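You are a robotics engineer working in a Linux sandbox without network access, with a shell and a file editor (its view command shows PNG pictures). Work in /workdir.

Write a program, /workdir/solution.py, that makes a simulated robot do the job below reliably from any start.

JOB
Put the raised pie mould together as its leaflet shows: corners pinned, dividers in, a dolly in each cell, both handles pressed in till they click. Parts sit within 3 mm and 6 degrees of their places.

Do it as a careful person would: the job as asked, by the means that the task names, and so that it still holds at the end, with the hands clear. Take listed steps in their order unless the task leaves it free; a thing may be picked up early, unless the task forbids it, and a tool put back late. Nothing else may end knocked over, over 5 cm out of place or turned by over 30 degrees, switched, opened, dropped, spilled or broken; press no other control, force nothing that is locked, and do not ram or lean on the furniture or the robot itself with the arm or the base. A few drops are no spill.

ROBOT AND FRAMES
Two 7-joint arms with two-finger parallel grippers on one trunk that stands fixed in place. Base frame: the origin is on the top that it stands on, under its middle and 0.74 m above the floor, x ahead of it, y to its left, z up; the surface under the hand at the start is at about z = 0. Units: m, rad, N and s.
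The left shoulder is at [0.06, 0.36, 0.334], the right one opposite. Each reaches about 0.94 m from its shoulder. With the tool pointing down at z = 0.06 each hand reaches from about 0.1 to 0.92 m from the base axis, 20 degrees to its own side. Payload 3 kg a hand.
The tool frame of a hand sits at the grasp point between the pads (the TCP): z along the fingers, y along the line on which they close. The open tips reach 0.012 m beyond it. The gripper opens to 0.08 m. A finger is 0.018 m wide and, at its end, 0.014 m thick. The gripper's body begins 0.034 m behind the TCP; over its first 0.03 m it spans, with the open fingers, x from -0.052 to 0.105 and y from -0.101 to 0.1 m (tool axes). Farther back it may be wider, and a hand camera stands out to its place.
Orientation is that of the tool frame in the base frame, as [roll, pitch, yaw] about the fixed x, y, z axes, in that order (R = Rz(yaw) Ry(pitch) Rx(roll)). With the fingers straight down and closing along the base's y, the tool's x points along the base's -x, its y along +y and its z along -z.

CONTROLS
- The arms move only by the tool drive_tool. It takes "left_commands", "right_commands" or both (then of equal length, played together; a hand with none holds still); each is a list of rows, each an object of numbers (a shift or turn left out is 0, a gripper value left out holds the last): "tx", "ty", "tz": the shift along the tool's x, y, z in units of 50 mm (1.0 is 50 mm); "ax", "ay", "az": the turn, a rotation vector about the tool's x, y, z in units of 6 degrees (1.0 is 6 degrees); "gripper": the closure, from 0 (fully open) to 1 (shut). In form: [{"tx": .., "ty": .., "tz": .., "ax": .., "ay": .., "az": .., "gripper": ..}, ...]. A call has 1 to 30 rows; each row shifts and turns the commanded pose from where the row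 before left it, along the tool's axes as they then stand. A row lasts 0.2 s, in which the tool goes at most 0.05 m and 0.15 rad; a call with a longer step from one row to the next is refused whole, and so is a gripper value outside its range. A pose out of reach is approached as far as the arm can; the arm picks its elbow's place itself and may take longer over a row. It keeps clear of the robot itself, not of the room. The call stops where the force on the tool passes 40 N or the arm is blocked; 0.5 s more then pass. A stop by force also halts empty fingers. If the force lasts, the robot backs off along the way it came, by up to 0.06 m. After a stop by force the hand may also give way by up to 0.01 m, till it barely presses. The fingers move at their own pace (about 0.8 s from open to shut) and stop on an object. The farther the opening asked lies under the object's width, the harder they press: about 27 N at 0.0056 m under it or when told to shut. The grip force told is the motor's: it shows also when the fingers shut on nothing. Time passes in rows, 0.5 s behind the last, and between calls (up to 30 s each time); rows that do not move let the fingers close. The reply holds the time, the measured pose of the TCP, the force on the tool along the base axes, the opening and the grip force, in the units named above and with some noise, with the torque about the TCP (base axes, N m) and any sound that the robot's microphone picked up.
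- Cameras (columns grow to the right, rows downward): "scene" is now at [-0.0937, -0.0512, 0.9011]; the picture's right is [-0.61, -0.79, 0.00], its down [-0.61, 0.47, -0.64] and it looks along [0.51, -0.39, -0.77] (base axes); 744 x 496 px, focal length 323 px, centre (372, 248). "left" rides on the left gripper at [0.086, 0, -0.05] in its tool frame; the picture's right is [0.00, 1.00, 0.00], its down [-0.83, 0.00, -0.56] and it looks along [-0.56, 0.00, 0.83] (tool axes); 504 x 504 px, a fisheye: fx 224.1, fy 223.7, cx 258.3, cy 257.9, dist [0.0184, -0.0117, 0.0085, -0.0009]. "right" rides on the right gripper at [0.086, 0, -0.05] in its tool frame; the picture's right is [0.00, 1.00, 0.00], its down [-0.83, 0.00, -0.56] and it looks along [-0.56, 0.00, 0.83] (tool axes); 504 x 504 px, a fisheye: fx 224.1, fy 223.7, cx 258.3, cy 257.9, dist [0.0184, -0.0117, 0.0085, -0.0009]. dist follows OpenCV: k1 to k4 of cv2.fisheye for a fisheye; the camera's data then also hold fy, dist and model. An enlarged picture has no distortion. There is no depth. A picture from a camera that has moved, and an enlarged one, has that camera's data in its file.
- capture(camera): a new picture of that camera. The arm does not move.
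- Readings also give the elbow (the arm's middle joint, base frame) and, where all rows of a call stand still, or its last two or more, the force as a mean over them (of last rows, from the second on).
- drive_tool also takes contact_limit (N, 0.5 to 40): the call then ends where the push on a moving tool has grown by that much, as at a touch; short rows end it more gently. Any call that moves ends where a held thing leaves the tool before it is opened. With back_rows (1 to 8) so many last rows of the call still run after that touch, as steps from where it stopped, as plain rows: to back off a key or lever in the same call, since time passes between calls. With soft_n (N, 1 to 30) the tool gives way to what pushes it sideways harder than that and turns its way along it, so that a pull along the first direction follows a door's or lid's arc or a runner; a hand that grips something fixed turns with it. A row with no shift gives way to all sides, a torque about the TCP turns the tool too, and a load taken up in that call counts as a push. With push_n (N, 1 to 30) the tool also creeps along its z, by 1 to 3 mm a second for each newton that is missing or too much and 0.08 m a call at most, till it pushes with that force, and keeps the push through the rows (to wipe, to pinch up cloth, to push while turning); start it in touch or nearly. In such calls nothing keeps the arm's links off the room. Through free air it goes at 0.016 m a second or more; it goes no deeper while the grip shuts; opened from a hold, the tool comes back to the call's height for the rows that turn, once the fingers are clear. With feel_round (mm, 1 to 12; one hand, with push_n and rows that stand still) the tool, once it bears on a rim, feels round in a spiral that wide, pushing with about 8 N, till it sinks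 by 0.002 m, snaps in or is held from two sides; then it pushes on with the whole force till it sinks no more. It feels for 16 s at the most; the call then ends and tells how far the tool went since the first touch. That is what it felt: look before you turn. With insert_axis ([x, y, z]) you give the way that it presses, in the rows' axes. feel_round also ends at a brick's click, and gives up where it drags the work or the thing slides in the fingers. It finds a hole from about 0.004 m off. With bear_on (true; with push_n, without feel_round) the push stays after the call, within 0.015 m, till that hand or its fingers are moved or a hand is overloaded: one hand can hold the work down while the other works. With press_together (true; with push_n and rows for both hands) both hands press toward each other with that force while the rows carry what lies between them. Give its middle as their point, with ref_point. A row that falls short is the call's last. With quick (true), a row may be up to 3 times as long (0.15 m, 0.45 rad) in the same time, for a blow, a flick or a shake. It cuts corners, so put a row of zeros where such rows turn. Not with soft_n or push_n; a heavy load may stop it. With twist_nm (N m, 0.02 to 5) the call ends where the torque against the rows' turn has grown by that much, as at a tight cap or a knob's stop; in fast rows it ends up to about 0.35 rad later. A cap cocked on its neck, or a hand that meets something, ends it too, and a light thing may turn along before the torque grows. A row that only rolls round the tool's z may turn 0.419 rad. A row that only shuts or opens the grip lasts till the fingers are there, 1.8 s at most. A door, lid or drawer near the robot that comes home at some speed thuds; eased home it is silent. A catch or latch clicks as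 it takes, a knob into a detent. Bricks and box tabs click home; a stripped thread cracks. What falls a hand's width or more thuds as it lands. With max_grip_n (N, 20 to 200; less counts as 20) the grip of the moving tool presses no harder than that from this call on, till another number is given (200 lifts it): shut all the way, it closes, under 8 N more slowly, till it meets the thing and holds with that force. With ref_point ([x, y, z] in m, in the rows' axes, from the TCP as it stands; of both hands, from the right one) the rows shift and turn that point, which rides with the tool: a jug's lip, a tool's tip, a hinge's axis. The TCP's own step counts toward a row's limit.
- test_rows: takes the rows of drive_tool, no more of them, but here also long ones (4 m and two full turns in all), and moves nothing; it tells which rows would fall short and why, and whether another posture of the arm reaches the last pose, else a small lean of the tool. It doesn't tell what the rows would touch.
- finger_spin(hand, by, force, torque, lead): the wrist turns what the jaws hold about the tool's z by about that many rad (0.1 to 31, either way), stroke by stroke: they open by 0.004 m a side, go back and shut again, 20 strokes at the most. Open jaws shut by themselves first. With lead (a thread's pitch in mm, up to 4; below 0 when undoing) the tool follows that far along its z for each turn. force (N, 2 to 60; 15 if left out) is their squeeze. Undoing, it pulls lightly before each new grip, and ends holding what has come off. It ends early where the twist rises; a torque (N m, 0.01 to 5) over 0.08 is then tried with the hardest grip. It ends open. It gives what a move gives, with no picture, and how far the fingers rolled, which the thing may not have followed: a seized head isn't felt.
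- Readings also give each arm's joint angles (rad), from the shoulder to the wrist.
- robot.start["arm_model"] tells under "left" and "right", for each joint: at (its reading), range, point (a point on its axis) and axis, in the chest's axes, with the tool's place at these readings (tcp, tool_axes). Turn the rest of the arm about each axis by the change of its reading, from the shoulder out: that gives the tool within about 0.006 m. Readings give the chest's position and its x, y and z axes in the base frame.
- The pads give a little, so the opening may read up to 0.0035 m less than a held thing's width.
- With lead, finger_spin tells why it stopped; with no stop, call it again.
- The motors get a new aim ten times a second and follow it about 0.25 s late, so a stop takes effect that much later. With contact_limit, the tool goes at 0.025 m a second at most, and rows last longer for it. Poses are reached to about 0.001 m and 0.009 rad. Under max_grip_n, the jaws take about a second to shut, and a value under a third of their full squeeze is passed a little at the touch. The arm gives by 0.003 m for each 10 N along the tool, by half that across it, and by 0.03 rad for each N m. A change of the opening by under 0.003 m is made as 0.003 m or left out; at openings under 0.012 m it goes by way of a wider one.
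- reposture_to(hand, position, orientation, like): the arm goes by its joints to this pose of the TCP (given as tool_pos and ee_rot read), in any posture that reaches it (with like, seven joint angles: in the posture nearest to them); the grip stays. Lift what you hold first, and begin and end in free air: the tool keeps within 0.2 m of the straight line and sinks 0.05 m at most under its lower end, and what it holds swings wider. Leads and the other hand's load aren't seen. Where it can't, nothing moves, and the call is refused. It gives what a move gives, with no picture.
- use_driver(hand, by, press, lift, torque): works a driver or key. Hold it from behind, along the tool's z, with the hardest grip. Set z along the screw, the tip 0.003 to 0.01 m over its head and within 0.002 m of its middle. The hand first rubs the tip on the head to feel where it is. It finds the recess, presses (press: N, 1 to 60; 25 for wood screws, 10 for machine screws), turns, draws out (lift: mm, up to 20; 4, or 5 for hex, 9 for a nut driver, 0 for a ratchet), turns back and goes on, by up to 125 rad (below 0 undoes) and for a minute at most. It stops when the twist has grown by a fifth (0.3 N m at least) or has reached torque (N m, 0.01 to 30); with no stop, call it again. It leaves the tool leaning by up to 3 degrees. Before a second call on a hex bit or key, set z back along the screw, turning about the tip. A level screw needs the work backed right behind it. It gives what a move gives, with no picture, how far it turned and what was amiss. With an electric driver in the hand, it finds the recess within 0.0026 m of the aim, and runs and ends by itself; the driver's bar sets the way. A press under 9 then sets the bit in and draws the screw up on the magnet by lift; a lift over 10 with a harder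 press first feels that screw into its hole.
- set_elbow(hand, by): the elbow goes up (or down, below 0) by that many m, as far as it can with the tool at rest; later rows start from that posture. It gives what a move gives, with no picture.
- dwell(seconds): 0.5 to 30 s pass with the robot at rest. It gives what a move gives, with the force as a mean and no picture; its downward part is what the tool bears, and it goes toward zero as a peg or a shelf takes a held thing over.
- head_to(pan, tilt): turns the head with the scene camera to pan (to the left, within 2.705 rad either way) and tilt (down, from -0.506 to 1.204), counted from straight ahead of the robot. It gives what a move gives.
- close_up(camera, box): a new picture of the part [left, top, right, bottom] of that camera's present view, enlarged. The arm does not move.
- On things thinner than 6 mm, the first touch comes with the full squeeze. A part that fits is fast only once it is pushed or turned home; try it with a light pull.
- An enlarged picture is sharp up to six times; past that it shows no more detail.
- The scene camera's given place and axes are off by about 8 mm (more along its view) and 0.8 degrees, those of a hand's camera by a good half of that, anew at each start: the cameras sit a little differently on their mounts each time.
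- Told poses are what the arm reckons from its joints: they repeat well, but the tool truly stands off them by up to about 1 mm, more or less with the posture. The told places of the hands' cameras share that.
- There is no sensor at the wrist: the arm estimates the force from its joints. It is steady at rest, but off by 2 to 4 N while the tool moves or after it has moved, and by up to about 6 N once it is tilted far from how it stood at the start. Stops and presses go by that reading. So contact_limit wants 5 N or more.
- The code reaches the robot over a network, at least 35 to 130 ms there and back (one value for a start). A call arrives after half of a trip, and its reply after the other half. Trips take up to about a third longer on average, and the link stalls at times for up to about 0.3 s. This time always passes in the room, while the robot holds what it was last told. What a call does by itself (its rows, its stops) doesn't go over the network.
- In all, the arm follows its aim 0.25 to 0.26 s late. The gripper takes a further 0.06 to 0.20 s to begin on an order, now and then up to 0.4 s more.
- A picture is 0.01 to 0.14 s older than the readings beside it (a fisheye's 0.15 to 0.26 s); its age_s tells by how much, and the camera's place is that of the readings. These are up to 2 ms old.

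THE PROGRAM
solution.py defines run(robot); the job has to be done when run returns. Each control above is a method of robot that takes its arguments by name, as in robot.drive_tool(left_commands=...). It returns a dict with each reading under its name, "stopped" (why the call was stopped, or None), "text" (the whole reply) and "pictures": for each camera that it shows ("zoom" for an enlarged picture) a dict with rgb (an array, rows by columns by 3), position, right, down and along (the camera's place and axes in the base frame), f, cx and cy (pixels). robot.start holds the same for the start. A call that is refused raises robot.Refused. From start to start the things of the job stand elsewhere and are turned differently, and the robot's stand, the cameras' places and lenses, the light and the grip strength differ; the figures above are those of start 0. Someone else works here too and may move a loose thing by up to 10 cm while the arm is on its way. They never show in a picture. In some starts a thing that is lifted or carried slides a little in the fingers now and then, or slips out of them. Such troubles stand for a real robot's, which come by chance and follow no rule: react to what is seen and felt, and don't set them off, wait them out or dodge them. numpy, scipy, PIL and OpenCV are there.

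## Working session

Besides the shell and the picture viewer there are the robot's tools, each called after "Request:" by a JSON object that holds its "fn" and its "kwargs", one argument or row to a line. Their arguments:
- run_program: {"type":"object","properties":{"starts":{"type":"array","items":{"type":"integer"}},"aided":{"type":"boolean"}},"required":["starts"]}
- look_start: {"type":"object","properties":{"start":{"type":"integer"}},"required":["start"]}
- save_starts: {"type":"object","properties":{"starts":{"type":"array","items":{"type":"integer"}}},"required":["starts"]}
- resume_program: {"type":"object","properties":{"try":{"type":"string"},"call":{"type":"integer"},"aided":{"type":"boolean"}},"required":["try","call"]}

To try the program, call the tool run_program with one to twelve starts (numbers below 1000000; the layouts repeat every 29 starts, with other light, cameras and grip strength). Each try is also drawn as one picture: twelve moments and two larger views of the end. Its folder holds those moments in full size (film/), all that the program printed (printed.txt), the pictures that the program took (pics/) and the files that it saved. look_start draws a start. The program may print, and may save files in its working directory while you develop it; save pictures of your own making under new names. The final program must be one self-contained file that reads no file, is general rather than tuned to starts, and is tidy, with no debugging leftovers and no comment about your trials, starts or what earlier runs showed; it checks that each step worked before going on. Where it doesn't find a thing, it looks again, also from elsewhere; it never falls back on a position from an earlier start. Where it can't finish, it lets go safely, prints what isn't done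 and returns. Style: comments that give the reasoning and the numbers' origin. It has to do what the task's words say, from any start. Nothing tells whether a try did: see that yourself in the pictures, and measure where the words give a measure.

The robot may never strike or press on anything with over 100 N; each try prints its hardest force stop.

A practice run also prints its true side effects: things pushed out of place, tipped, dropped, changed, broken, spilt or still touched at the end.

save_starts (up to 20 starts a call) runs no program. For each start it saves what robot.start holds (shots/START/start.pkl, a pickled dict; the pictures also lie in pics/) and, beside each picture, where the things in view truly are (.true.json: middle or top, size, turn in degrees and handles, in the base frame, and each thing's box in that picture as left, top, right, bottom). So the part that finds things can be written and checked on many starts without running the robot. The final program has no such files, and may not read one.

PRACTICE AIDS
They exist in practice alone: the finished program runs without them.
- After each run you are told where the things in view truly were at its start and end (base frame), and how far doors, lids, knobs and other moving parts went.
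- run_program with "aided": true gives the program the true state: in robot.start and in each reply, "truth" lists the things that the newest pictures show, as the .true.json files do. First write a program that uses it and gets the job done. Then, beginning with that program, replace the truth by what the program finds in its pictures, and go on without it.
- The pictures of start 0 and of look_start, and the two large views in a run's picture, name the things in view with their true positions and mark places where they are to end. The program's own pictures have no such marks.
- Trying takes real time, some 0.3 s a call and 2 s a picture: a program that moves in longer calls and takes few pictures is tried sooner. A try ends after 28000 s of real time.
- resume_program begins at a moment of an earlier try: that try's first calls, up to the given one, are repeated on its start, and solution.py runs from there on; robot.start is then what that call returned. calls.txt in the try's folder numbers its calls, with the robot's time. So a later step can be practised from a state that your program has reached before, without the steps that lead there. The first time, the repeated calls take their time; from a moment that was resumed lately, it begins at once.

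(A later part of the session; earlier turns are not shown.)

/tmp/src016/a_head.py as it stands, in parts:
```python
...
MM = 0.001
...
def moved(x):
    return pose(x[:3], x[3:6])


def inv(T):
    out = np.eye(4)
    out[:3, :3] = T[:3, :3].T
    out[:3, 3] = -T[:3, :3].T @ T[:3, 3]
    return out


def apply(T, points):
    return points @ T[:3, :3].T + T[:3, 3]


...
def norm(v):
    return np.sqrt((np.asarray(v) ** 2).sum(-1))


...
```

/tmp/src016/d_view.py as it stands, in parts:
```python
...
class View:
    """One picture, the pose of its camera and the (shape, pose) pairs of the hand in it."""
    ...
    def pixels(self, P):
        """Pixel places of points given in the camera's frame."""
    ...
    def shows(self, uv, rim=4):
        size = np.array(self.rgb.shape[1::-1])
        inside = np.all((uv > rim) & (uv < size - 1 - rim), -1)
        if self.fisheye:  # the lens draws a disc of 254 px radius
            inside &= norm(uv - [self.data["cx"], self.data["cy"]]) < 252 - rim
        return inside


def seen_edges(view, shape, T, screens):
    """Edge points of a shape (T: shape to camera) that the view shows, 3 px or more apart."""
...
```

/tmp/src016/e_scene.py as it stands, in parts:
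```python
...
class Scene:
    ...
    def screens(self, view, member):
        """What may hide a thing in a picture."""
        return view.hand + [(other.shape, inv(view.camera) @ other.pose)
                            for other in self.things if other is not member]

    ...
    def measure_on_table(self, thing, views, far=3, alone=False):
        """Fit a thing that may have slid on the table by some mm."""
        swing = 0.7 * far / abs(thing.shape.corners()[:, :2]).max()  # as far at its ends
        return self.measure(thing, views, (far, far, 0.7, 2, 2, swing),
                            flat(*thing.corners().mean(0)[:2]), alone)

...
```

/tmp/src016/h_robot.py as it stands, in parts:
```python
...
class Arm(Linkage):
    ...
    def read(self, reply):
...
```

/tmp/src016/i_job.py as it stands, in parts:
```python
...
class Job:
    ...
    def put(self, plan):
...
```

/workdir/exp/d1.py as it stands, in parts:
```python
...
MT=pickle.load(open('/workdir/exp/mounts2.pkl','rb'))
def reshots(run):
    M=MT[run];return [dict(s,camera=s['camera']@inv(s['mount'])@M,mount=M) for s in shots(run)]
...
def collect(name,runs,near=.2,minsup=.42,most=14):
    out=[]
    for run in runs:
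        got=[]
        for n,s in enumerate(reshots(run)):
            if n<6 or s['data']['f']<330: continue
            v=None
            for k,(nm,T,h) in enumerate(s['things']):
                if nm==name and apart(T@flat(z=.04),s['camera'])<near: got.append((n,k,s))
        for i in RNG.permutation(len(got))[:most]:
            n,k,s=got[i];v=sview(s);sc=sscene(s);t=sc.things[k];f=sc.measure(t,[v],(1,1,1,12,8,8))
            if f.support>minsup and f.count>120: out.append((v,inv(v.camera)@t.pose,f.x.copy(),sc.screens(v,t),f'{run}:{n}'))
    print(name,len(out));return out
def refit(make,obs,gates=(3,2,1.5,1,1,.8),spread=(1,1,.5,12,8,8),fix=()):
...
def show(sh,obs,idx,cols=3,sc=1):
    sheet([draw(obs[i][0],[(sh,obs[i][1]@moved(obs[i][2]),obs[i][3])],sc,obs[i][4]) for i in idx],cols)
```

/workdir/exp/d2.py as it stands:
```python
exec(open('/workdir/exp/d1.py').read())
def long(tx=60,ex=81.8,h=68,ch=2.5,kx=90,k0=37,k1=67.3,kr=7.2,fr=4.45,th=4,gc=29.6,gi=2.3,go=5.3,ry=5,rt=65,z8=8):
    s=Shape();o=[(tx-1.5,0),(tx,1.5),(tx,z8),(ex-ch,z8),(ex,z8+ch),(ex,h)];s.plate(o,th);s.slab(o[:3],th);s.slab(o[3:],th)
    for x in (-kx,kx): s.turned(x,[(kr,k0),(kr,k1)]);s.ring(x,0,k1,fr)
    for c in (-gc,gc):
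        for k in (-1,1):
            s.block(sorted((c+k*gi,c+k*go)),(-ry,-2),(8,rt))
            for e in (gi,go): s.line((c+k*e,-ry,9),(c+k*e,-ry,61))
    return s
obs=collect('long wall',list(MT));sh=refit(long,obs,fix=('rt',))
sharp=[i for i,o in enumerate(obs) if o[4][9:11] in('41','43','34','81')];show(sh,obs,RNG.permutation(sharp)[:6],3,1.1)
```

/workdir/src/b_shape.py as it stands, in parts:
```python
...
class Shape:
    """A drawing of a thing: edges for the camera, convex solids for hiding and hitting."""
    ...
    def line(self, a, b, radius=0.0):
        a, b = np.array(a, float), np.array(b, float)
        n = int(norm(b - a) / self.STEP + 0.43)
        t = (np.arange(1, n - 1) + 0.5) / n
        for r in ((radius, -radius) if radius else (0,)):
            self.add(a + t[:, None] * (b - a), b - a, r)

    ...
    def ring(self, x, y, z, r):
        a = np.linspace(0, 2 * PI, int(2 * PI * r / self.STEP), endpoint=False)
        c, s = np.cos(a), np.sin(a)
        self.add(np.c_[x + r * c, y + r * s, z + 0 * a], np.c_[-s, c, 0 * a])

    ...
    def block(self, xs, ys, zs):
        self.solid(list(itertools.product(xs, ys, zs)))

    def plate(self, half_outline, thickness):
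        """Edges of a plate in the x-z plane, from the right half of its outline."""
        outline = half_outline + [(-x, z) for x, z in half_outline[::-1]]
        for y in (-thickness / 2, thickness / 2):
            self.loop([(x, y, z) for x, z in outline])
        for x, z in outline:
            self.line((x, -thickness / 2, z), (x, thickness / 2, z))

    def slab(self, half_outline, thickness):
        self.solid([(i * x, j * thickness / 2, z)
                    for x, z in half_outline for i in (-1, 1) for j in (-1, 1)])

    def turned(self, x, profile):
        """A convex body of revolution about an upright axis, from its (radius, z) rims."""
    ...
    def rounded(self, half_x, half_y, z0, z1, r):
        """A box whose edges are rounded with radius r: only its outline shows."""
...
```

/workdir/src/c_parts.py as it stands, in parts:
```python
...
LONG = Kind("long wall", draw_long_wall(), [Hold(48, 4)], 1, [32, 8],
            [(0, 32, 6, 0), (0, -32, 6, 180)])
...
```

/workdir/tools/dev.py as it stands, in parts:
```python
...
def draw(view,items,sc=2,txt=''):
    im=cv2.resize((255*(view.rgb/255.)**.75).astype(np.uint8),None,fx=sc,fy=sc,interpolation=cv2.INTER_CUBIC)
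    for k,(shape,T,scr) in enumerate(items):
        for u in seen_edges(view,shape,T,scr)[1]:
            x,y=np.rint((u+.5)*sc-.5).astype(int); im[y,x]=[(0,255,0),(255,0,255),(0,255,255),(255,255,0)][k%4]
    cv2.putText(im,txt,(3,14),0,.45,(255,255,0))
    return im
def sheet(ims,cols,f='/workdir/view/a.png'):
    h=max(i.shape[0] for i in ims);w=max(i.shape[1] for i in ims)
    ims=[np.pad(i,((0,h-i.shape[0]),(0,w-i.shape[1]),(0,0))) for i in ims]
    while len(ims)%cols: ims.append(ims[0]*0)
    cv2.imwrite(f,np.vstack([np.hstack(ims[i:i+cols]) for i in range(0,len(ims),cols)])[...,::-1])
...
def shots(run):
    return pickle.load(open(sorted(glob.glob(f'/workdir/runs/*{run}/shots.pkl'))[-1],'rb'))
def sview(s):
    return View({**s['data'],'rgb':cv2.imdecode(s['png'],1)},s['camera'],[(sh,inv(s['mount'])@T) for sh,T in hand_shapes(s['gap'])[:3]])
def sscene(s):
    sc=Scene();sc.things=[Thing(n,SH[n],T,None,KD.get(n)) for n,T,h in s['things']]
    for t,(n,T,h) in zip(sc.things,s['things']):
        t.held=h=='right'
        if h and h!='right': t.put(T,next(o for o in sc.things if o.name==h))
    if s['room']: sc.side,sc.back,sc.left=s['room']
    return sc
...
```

View /workdir/view/a.png

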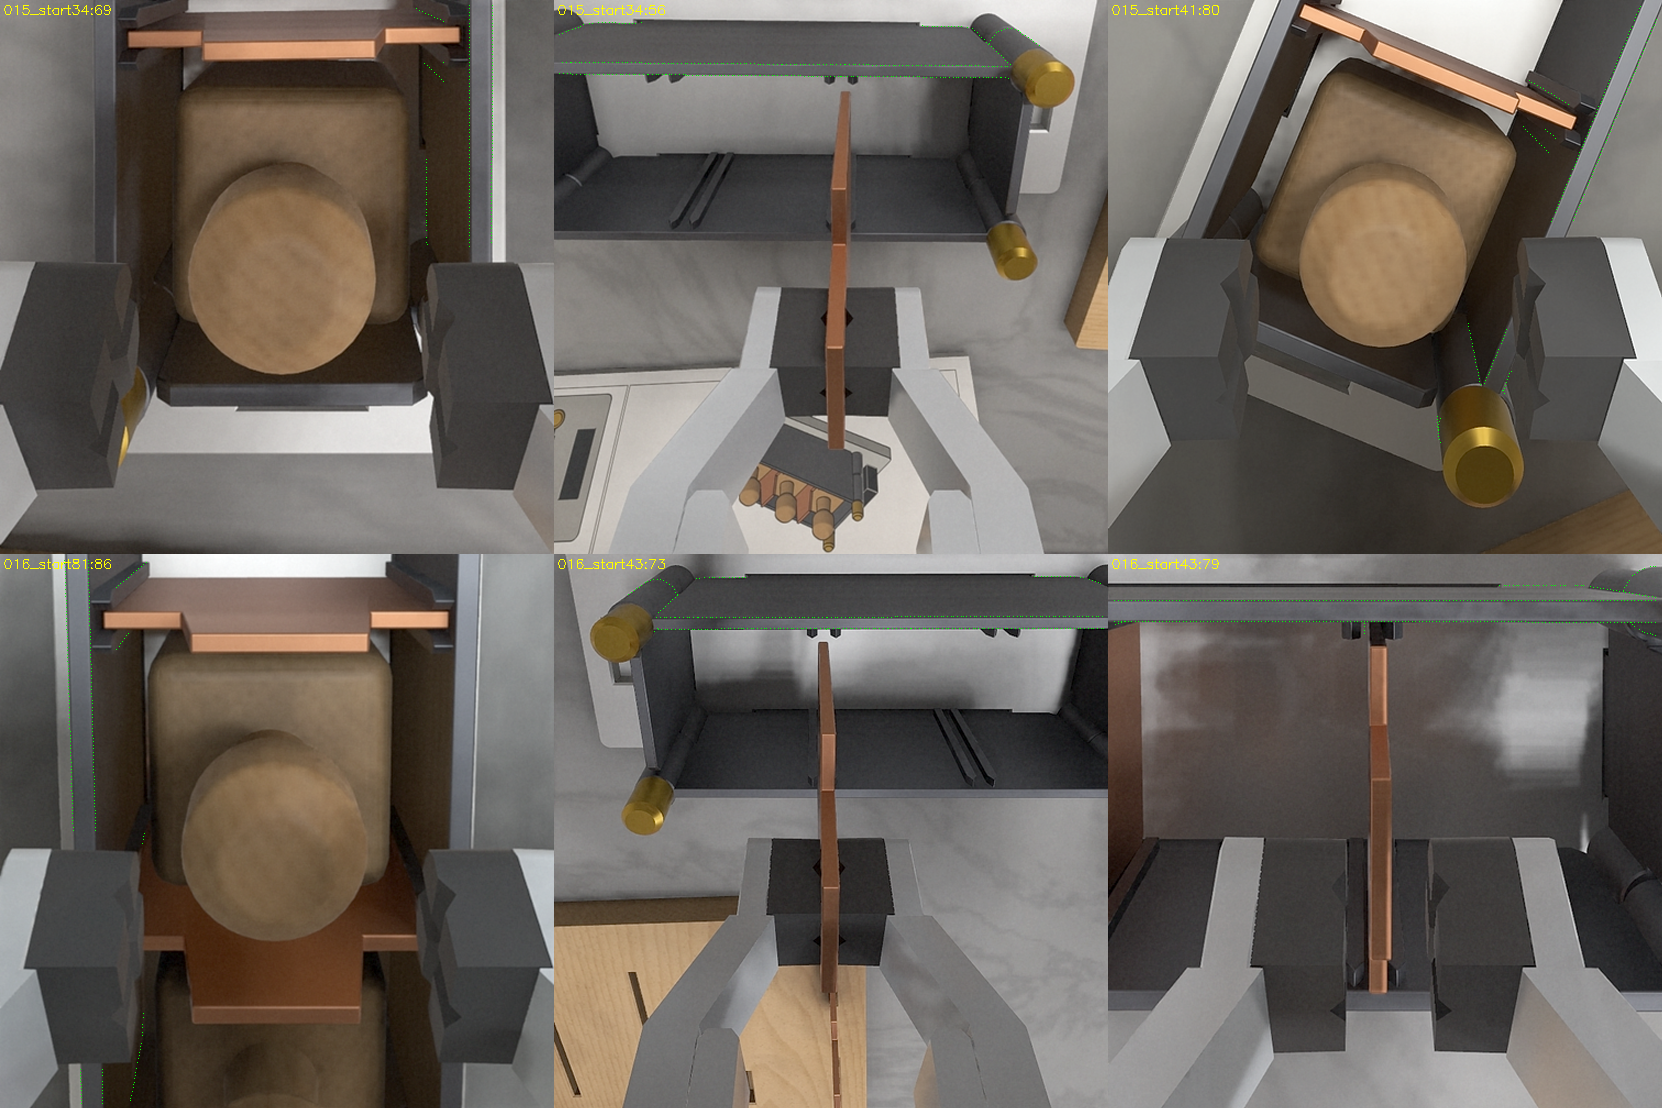

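```bash
cd /workdir && export OMP_NUM_THREADS=1 && cat > exp/d3.py <<'E'
exec(open('/workdir/exp/d2.py').read().split('obs=')[0])
obs=collect('long wall',list(MT),near=.26,most=70,minsup=.4)
def ribs(o):
    P=seen_edges(o[0],LONG.shape,o[1]@moved(o[2]),o[3])[0];r=P[P[:,1]<-.0045];r=r[abs(r[:,0])<.04];return min((r[:,0]>0).sum(),(r[:,0]<0).sum())
good=[o for o in obs if ribs(o)>60];print(len(good));sh=refit(long,good,fix=('rt','kx','h'),spread=(1,1,1,12,8,8))
refit(long,obs,fix=('rt','kx','h'),spread=(1,1,1,12,8,8))
show(sh,good,np.argsort([-ribs(o) for o in good])[:4],2,1.4)
E
time python3 exp/d3.py
```

```text
long wall 284
23
support 0.789 tx=59.13(0.21) ex=81.89(0.03) ch=2.36(0.17) k0=37.35(0.06) k1=67.75(0.04) kr=7.29(0.02) fr=4.45(0.03) th=3.92(0.01) gc=29.88(0.02) gi=2.08(0.01) go=5.43(0.01) ry=5.10(0.05) z8=9.32(0.10) mean x [-0.021  0.45   0.492 -3.44  -0.027  1.333]
support 0.833 tx=59.88(0.14) ex=82.12(0.01) ch=3.06(0.09) k0=36.92(0.03) k1=67.87(0.02) kr=7.26(0.00) fr=4.46(0.01) th=3.85(0.00) gc=29.72(0.01) gi=2.04(0.01) go=5.46(0.01) ry=5.06(0.01) z8=8.65(0.06) mean x [ 0.006  0.182  0.189 -0.302 -0.122  1.001]
real	1m16.511s
user	1m12.097s
sys	0m3.711s
```

View /workdir/view/a.png

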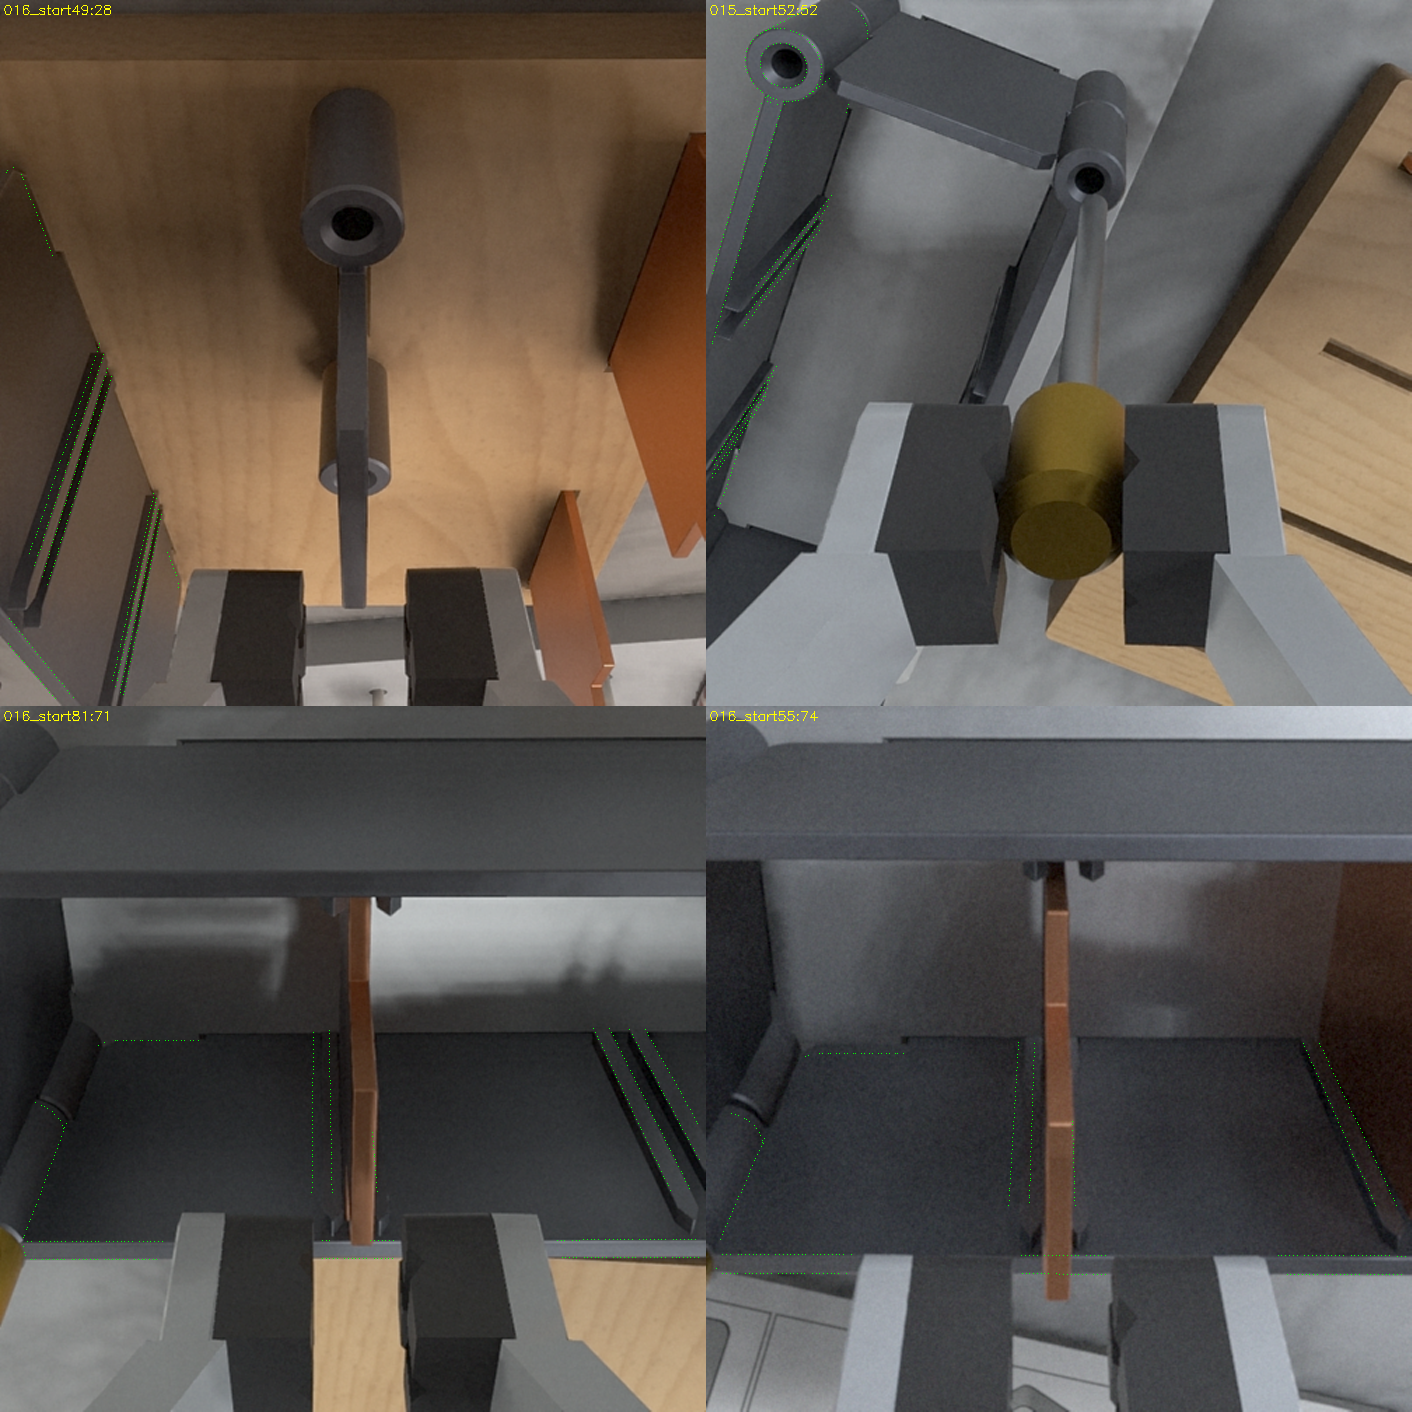

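```bash
cd /workdir && export OMP_NUM_THREADS=1 && cat > exp/d4.py <<'E'
exec(open('/workdir/exp/d1.py').read())
c=[]
for run in MT:
    if run[-2:] not in ('34','41','43','52','49','81'): continue
    for n,s in enumerate(reshots(run)):
        if n<6: continue
        for k,(nm,T,h) in enumerate(s['things']):
            if nm=='long wall' and h!='right':
                e=(inv(T)@s['camera'])[:3,3]-[0,0,.04];v=View({**s['data'],'rgb':np.zeros((504,504,3))},None)
                if v.shows(v.pixels(apply(inv(s['camera'])@T,np.array([[-.04,0,.06],[.04,0,.06]])))).all(): c.append((-e[1]/norm(e)**2*s['data']['f'],run,n,k,s))
c.sort(key=lambda r:-r[0]);ims=[];seen=collections.Counter()
for q,run,n,k,s in c:
    if seen[run]>=2 or len(ims)>=10: continue
    v=sview(s);sc=sscene(s);t=sc.things[k]
    P=seen_edges(v,t.shape,inv(v.camera)@t.pose,sc.screens(v,t))[0]
    if ((P[:,1]<-.0045)&(abs(P[:,0])<.04)).sum()<100: continue
    seen[run]+=1;f=sc.measure_on_table(t.holder,[v],1);t.holder.put(f.pose,None)
    X,Z=np.meshgrid(np.arange(-66,66,1/6),np.arange(72,30,-1/6));uv=v.pixels(apply(inv(v.camera)@t.pose,np.stack([X,0*X-5,Z],-1)*MM)).astype(np.float32)
    im=(255*(cv2.remap(v.rgb,uv,None,cv2.INTER_CUBIC)/140.).clip(0,1)**.8).astype(np.uint8)
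    for x in (-60,-30,0,30,60): im[::6,int((x+66)*6)]=(0,255,0)
    cv2.putText(im,f'{run}:{n}',(3,14),0,.45,(255,255,0));ims.append(im)
sheet(ims,2)
E
time python3 exp/d4.py
```

```text
real	0m5.537s
user	0m4.579s
sys	0m0.855s
```

View /workdir/view/a.png

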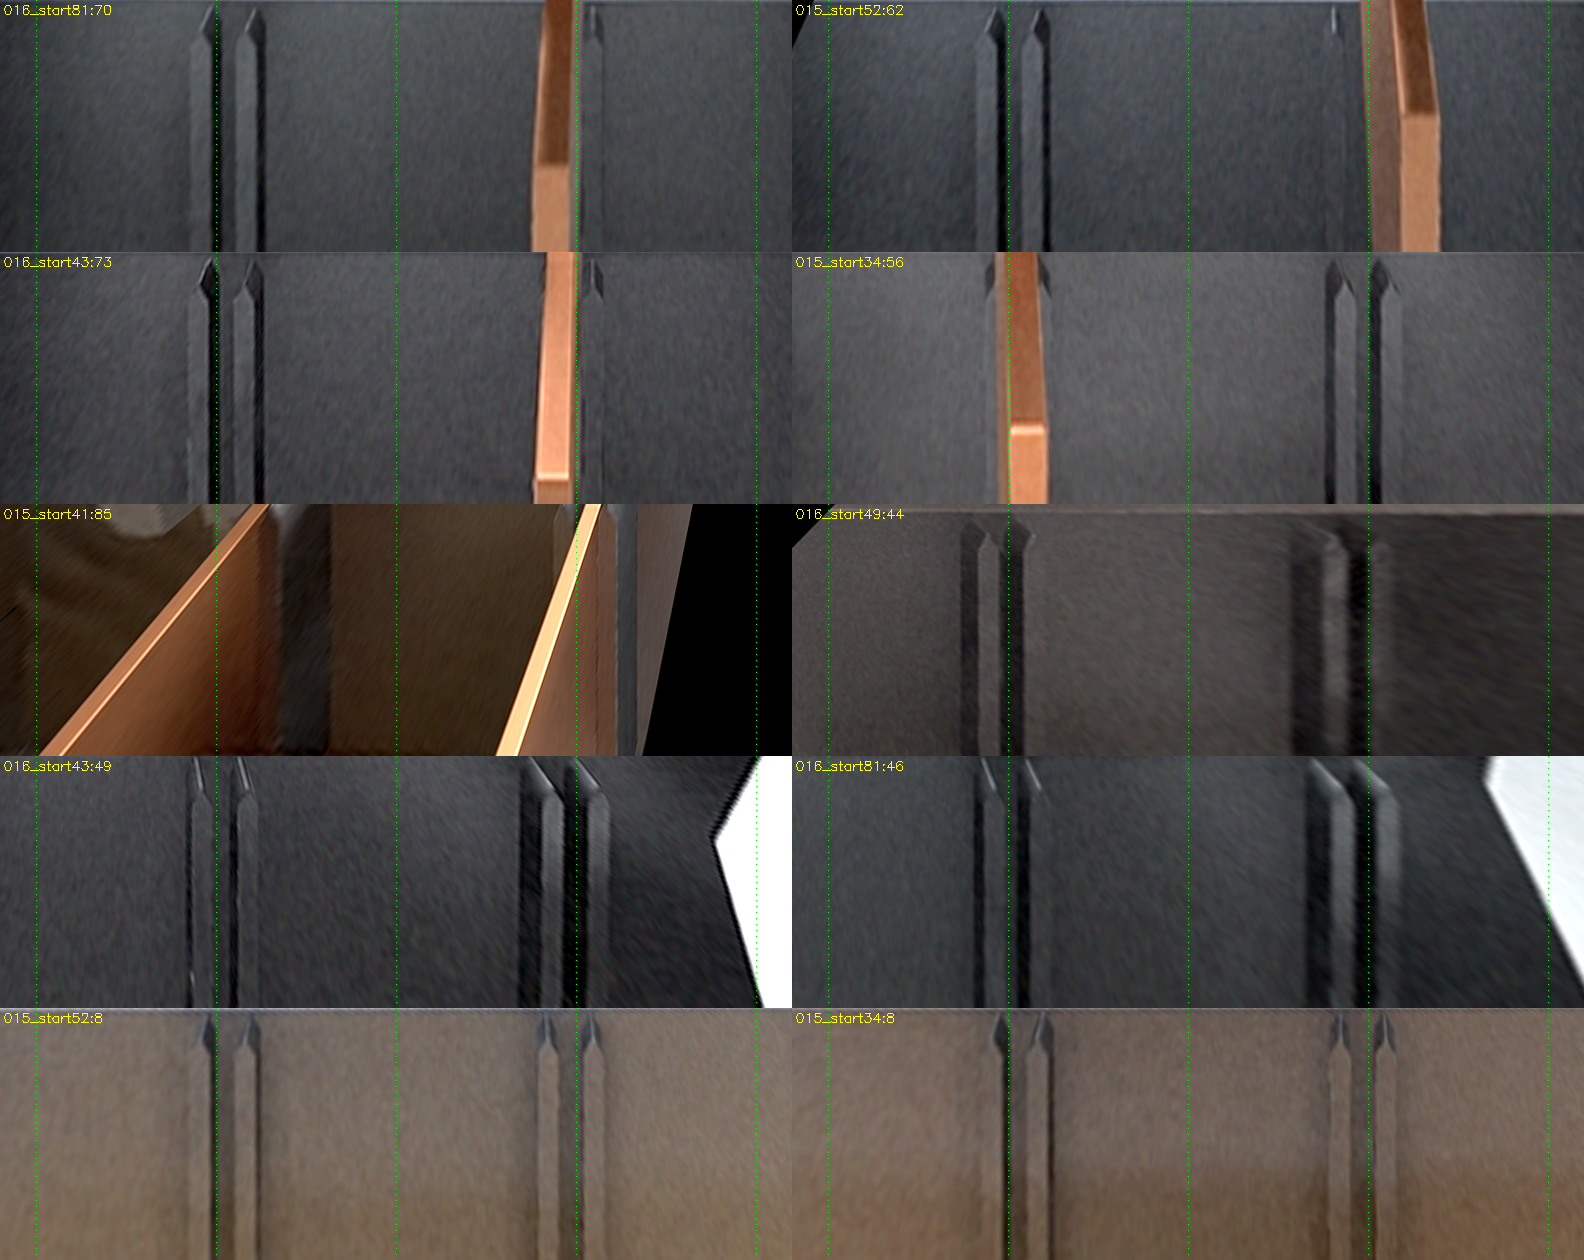

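```bash
cd /workdir && export OMP_NUM_THREADS=1 && cat > /tmp/k.py <<'E'
exec(open('/workdir/tools/dev.py').read())
v=sview(shots('016_start37')[1]);im=v.rgb[95:150,160:315]
cv2.imwrite('/workdir/view/a.png',cv2.resize(im,None,fx=9,fy=9,interpolation=cv2.INTER_CUBIC)[...,::-1])
E
python3 /tmp/k.py; ls runs | head -20; ls runs/001*/pics | head -40
```

```text
003_start4
004_start5
005_start5
006_start5
007_start22
008_start29
008_start30
008_start31
008_start32
008_start33
009_start24
010_start28
010_start4
011_start4
012_start4
013_start4
014_start34
014_start38
014_start41
014_start52ls: cannot access 'runs/001*/pics': No such file or directory
```

View /workdir/view/a.png

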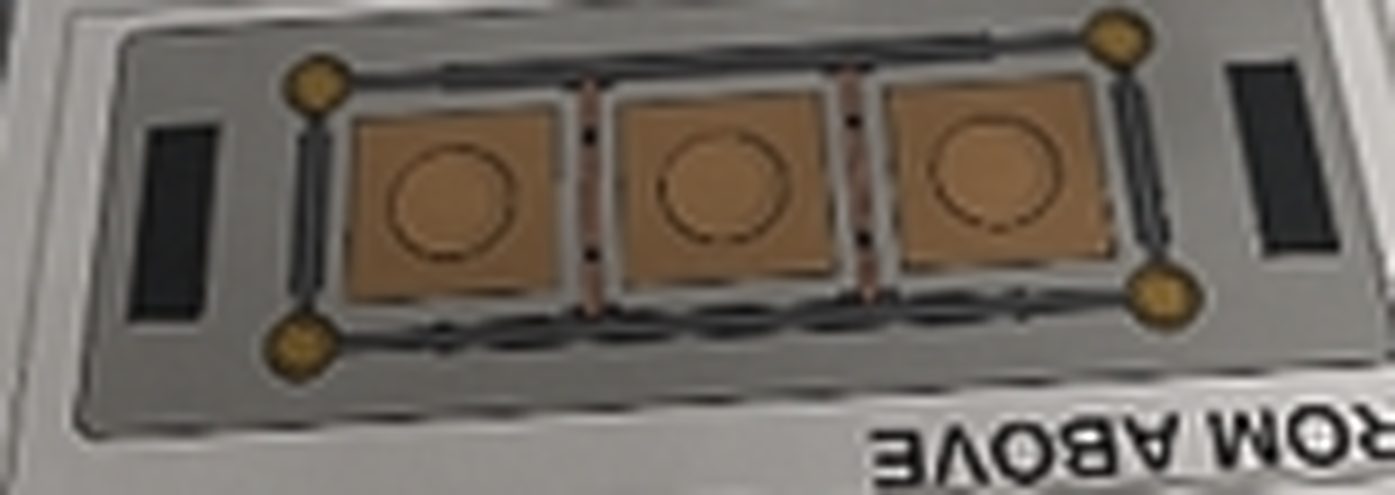

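```bash
cd /workdir && python3 -c "
import cv2,numpy as np
H=cv2.getPerspectiveTransform(np.float32([(318,85),(1118,38),(1165,294),(301,346)]),np.float32([(-90,32),(90,32),(90,-32),(-90,-32)]))
print(cv2.perspectiveTransform(np.float32([[(452,203),(723,187),(995,172),(591,195),(858,180),(173,222),(1284,157)]]),H).round(1))"
cat > exp/d5.py <<'E'
exec(open('/workdir/exp/d1.py').read())
def long(tx=60,ex=82,h=68,ch=3,kx=90,k0=37,k1=67.9,kr=7.25,fr=4.45,th=3.9,gc=29,gi=2.1,go=5.3,ry=5,z8=8.5):
    s=Shape();o=[(tx-1.5,0),(tx,1.5),(tx,z8),(ex-ch,z8),(ex,z8+ch),(ex,h)];s.plate(o,th);s.slab(o[:3],th);s.slab(o[3:],th)
    for x in (-kx,kx): s.turned(x,[(kr,k0),(kr,k1)]);s.ring(x,0,k1,fr)
    for c in (-gc,gc):
        for k in (-1,1):
            s.block(sorted((c+k*gi,c+k*go)),(-ry,-2),(8,64))
            for e in (gi,go): s.line((c+k*e,-ry,9),(c+k*e,-ry,63))
    return s
def short(tx=18,ex=23.6,h=68,ch=4,cz=4,kx=32,k0=8,k1=35.9,kr=7.25,fr=4.45,th=3.9,z8=8,tc=1.5,z0=0):
    s=Shape();o=[(tx-tc,z0),(tx,z0+tc),(tx,z8),(ex,z8),(ex,h-cz),(ex-ch,h)];s.plate(o,th);s.slab(o[:3],th);s.slab(o[3:],th)
    for x in (-kx,kx): s.turned(x,[(kr,k0),(kr,k1)]);s.ring(x,0,k1,fr)
    return s
def div(w=29.5,c=2,sh=56,a=16,b=12.9,h=78,th=2.9,z0=0):
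    s=Shape();o=[(w-c,z0),(w,z0+c),(w,sh),(a,sh),(b,h)];s.plate(o,th);s.slab(o[:3],th);s.slab(o[3:],th);return s
def pin(r=2.5,z1=67,R=7,z2=81,r2=5,h=83,z0=3):
    s=Shape();s.turned(0,[(1.,z0-3),(r,z0),(r,z1)]);s.turned(0,[(R,z1),(R,z2),(r2,h)]);return s
def handle(a=23.9,b=7.9,z8=8,h=38,r=3.5,tx=15,th=8,z0=0):
    s=Shape();s.rounded(a,b,z8,h,r);tab=[(tx-1.5,z0),(tx,z0+1.5),(tx,z8)];s.plate(tab,th);s.slab(tab,th);return s
O={}
for nm,f,fix in (('long wall',long,('kx','h')),('short wall',short,('kx','h')),('divider',div,('w','h')),('pin',pin,('h',)),('handle',handle,('h',))):
    obs=collect(nm,list(MT),near=.2,most=30,minsup=.4);O[nm]=refit(f,obs,fix=fix,spread=(1,1,.7,12,8,8)),obs
ims=[]
for nm in ('short wall','divider','handle'):
    sh,obs=O[nm];obs=[o for o in obs if o[4][9:11] in('41','43','34','49','52')];n=[len(seen_edges(o[0],sh,o[1]@moved(o[2]),o[3])[0]) for o in obs]
    ims+=[draw(obs[i][0],[(sh,obs[i][1]@moved(obs[i][2]),obs[i][3])],1,obs[i][4]) for i in np.argsort(n)[::-1][:9:3]]
sheet(ims,3)
E
OMP_NUM_THREADS=1 python3 exp/d5.py
```

```text
[[[ -59.3   -0.2]
  [  -0.7   -0.3]
  [  58.3   -0.6]
  [ -29.3   -0.3]
  [  28.5   -0.5]
  [-119.4   -0.8]
  [ 121.    -1.1]]]
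long wall 141
support 0.804 tx=59.96(0.48) ex=82.24(0.01) ch=3.22(0.13) k0=37.12(0.04) k1=68.08(0.03) kr=7.29(0.01) fr=4.51(0.02) th=3.86(0.00) gc=29.14(0.01) gi=1.94(0.01) go=5.39(0.01) ry=4.99(0.02) z8=8.26(0.11) mean x [-0.053  0.231  0.027  0.185 -0.26   1.307]
short wall 155
support 0.789 tx=18.42(0.46) ex=23.66(0.01) ch=3.84(0.01) cz=3.69(0.02) k0=8.41(0.04) k1=36.12(0.02) kr=7.20(0.00) fr=4.53(0.00) th=3.89(0.00) z8=8.88(0.10) tc=1.52(1.00) z0=-0.72(0.73) mean x [-0.095  0.039  0.121  0.428 -0.639  0.126]
divider 120
support 0.880 c=1.59(0.37) sh=55.92(0.03) a=16.02(0.01) b=12.93(0.01) th=2.91(0.00) z0=0.62(0.31) mean x [-0.268  0.071  0.047  1.417 -1.406  1.438]
pin 112
support 0.856 r=2.54(0.00) z1=66.85(0.02) R=7.03(0.00) z2=80.97(0.01) r2=5.01(0.00) z0=1.82(0.13) mean x [-0.027  0.313  0.158  0.166 -1.349 -0.022]
handle 71
support 0.915 a=23.89(0.02) b=7.89(0.01) z8=8.04(0.03) r=3.54(0.03) tx=14.88(0.02) th=7.74(0.04) z0=-0.08(0.04) mean x [0.045 0.013 0.102 0.351 0.216 0.878]
```

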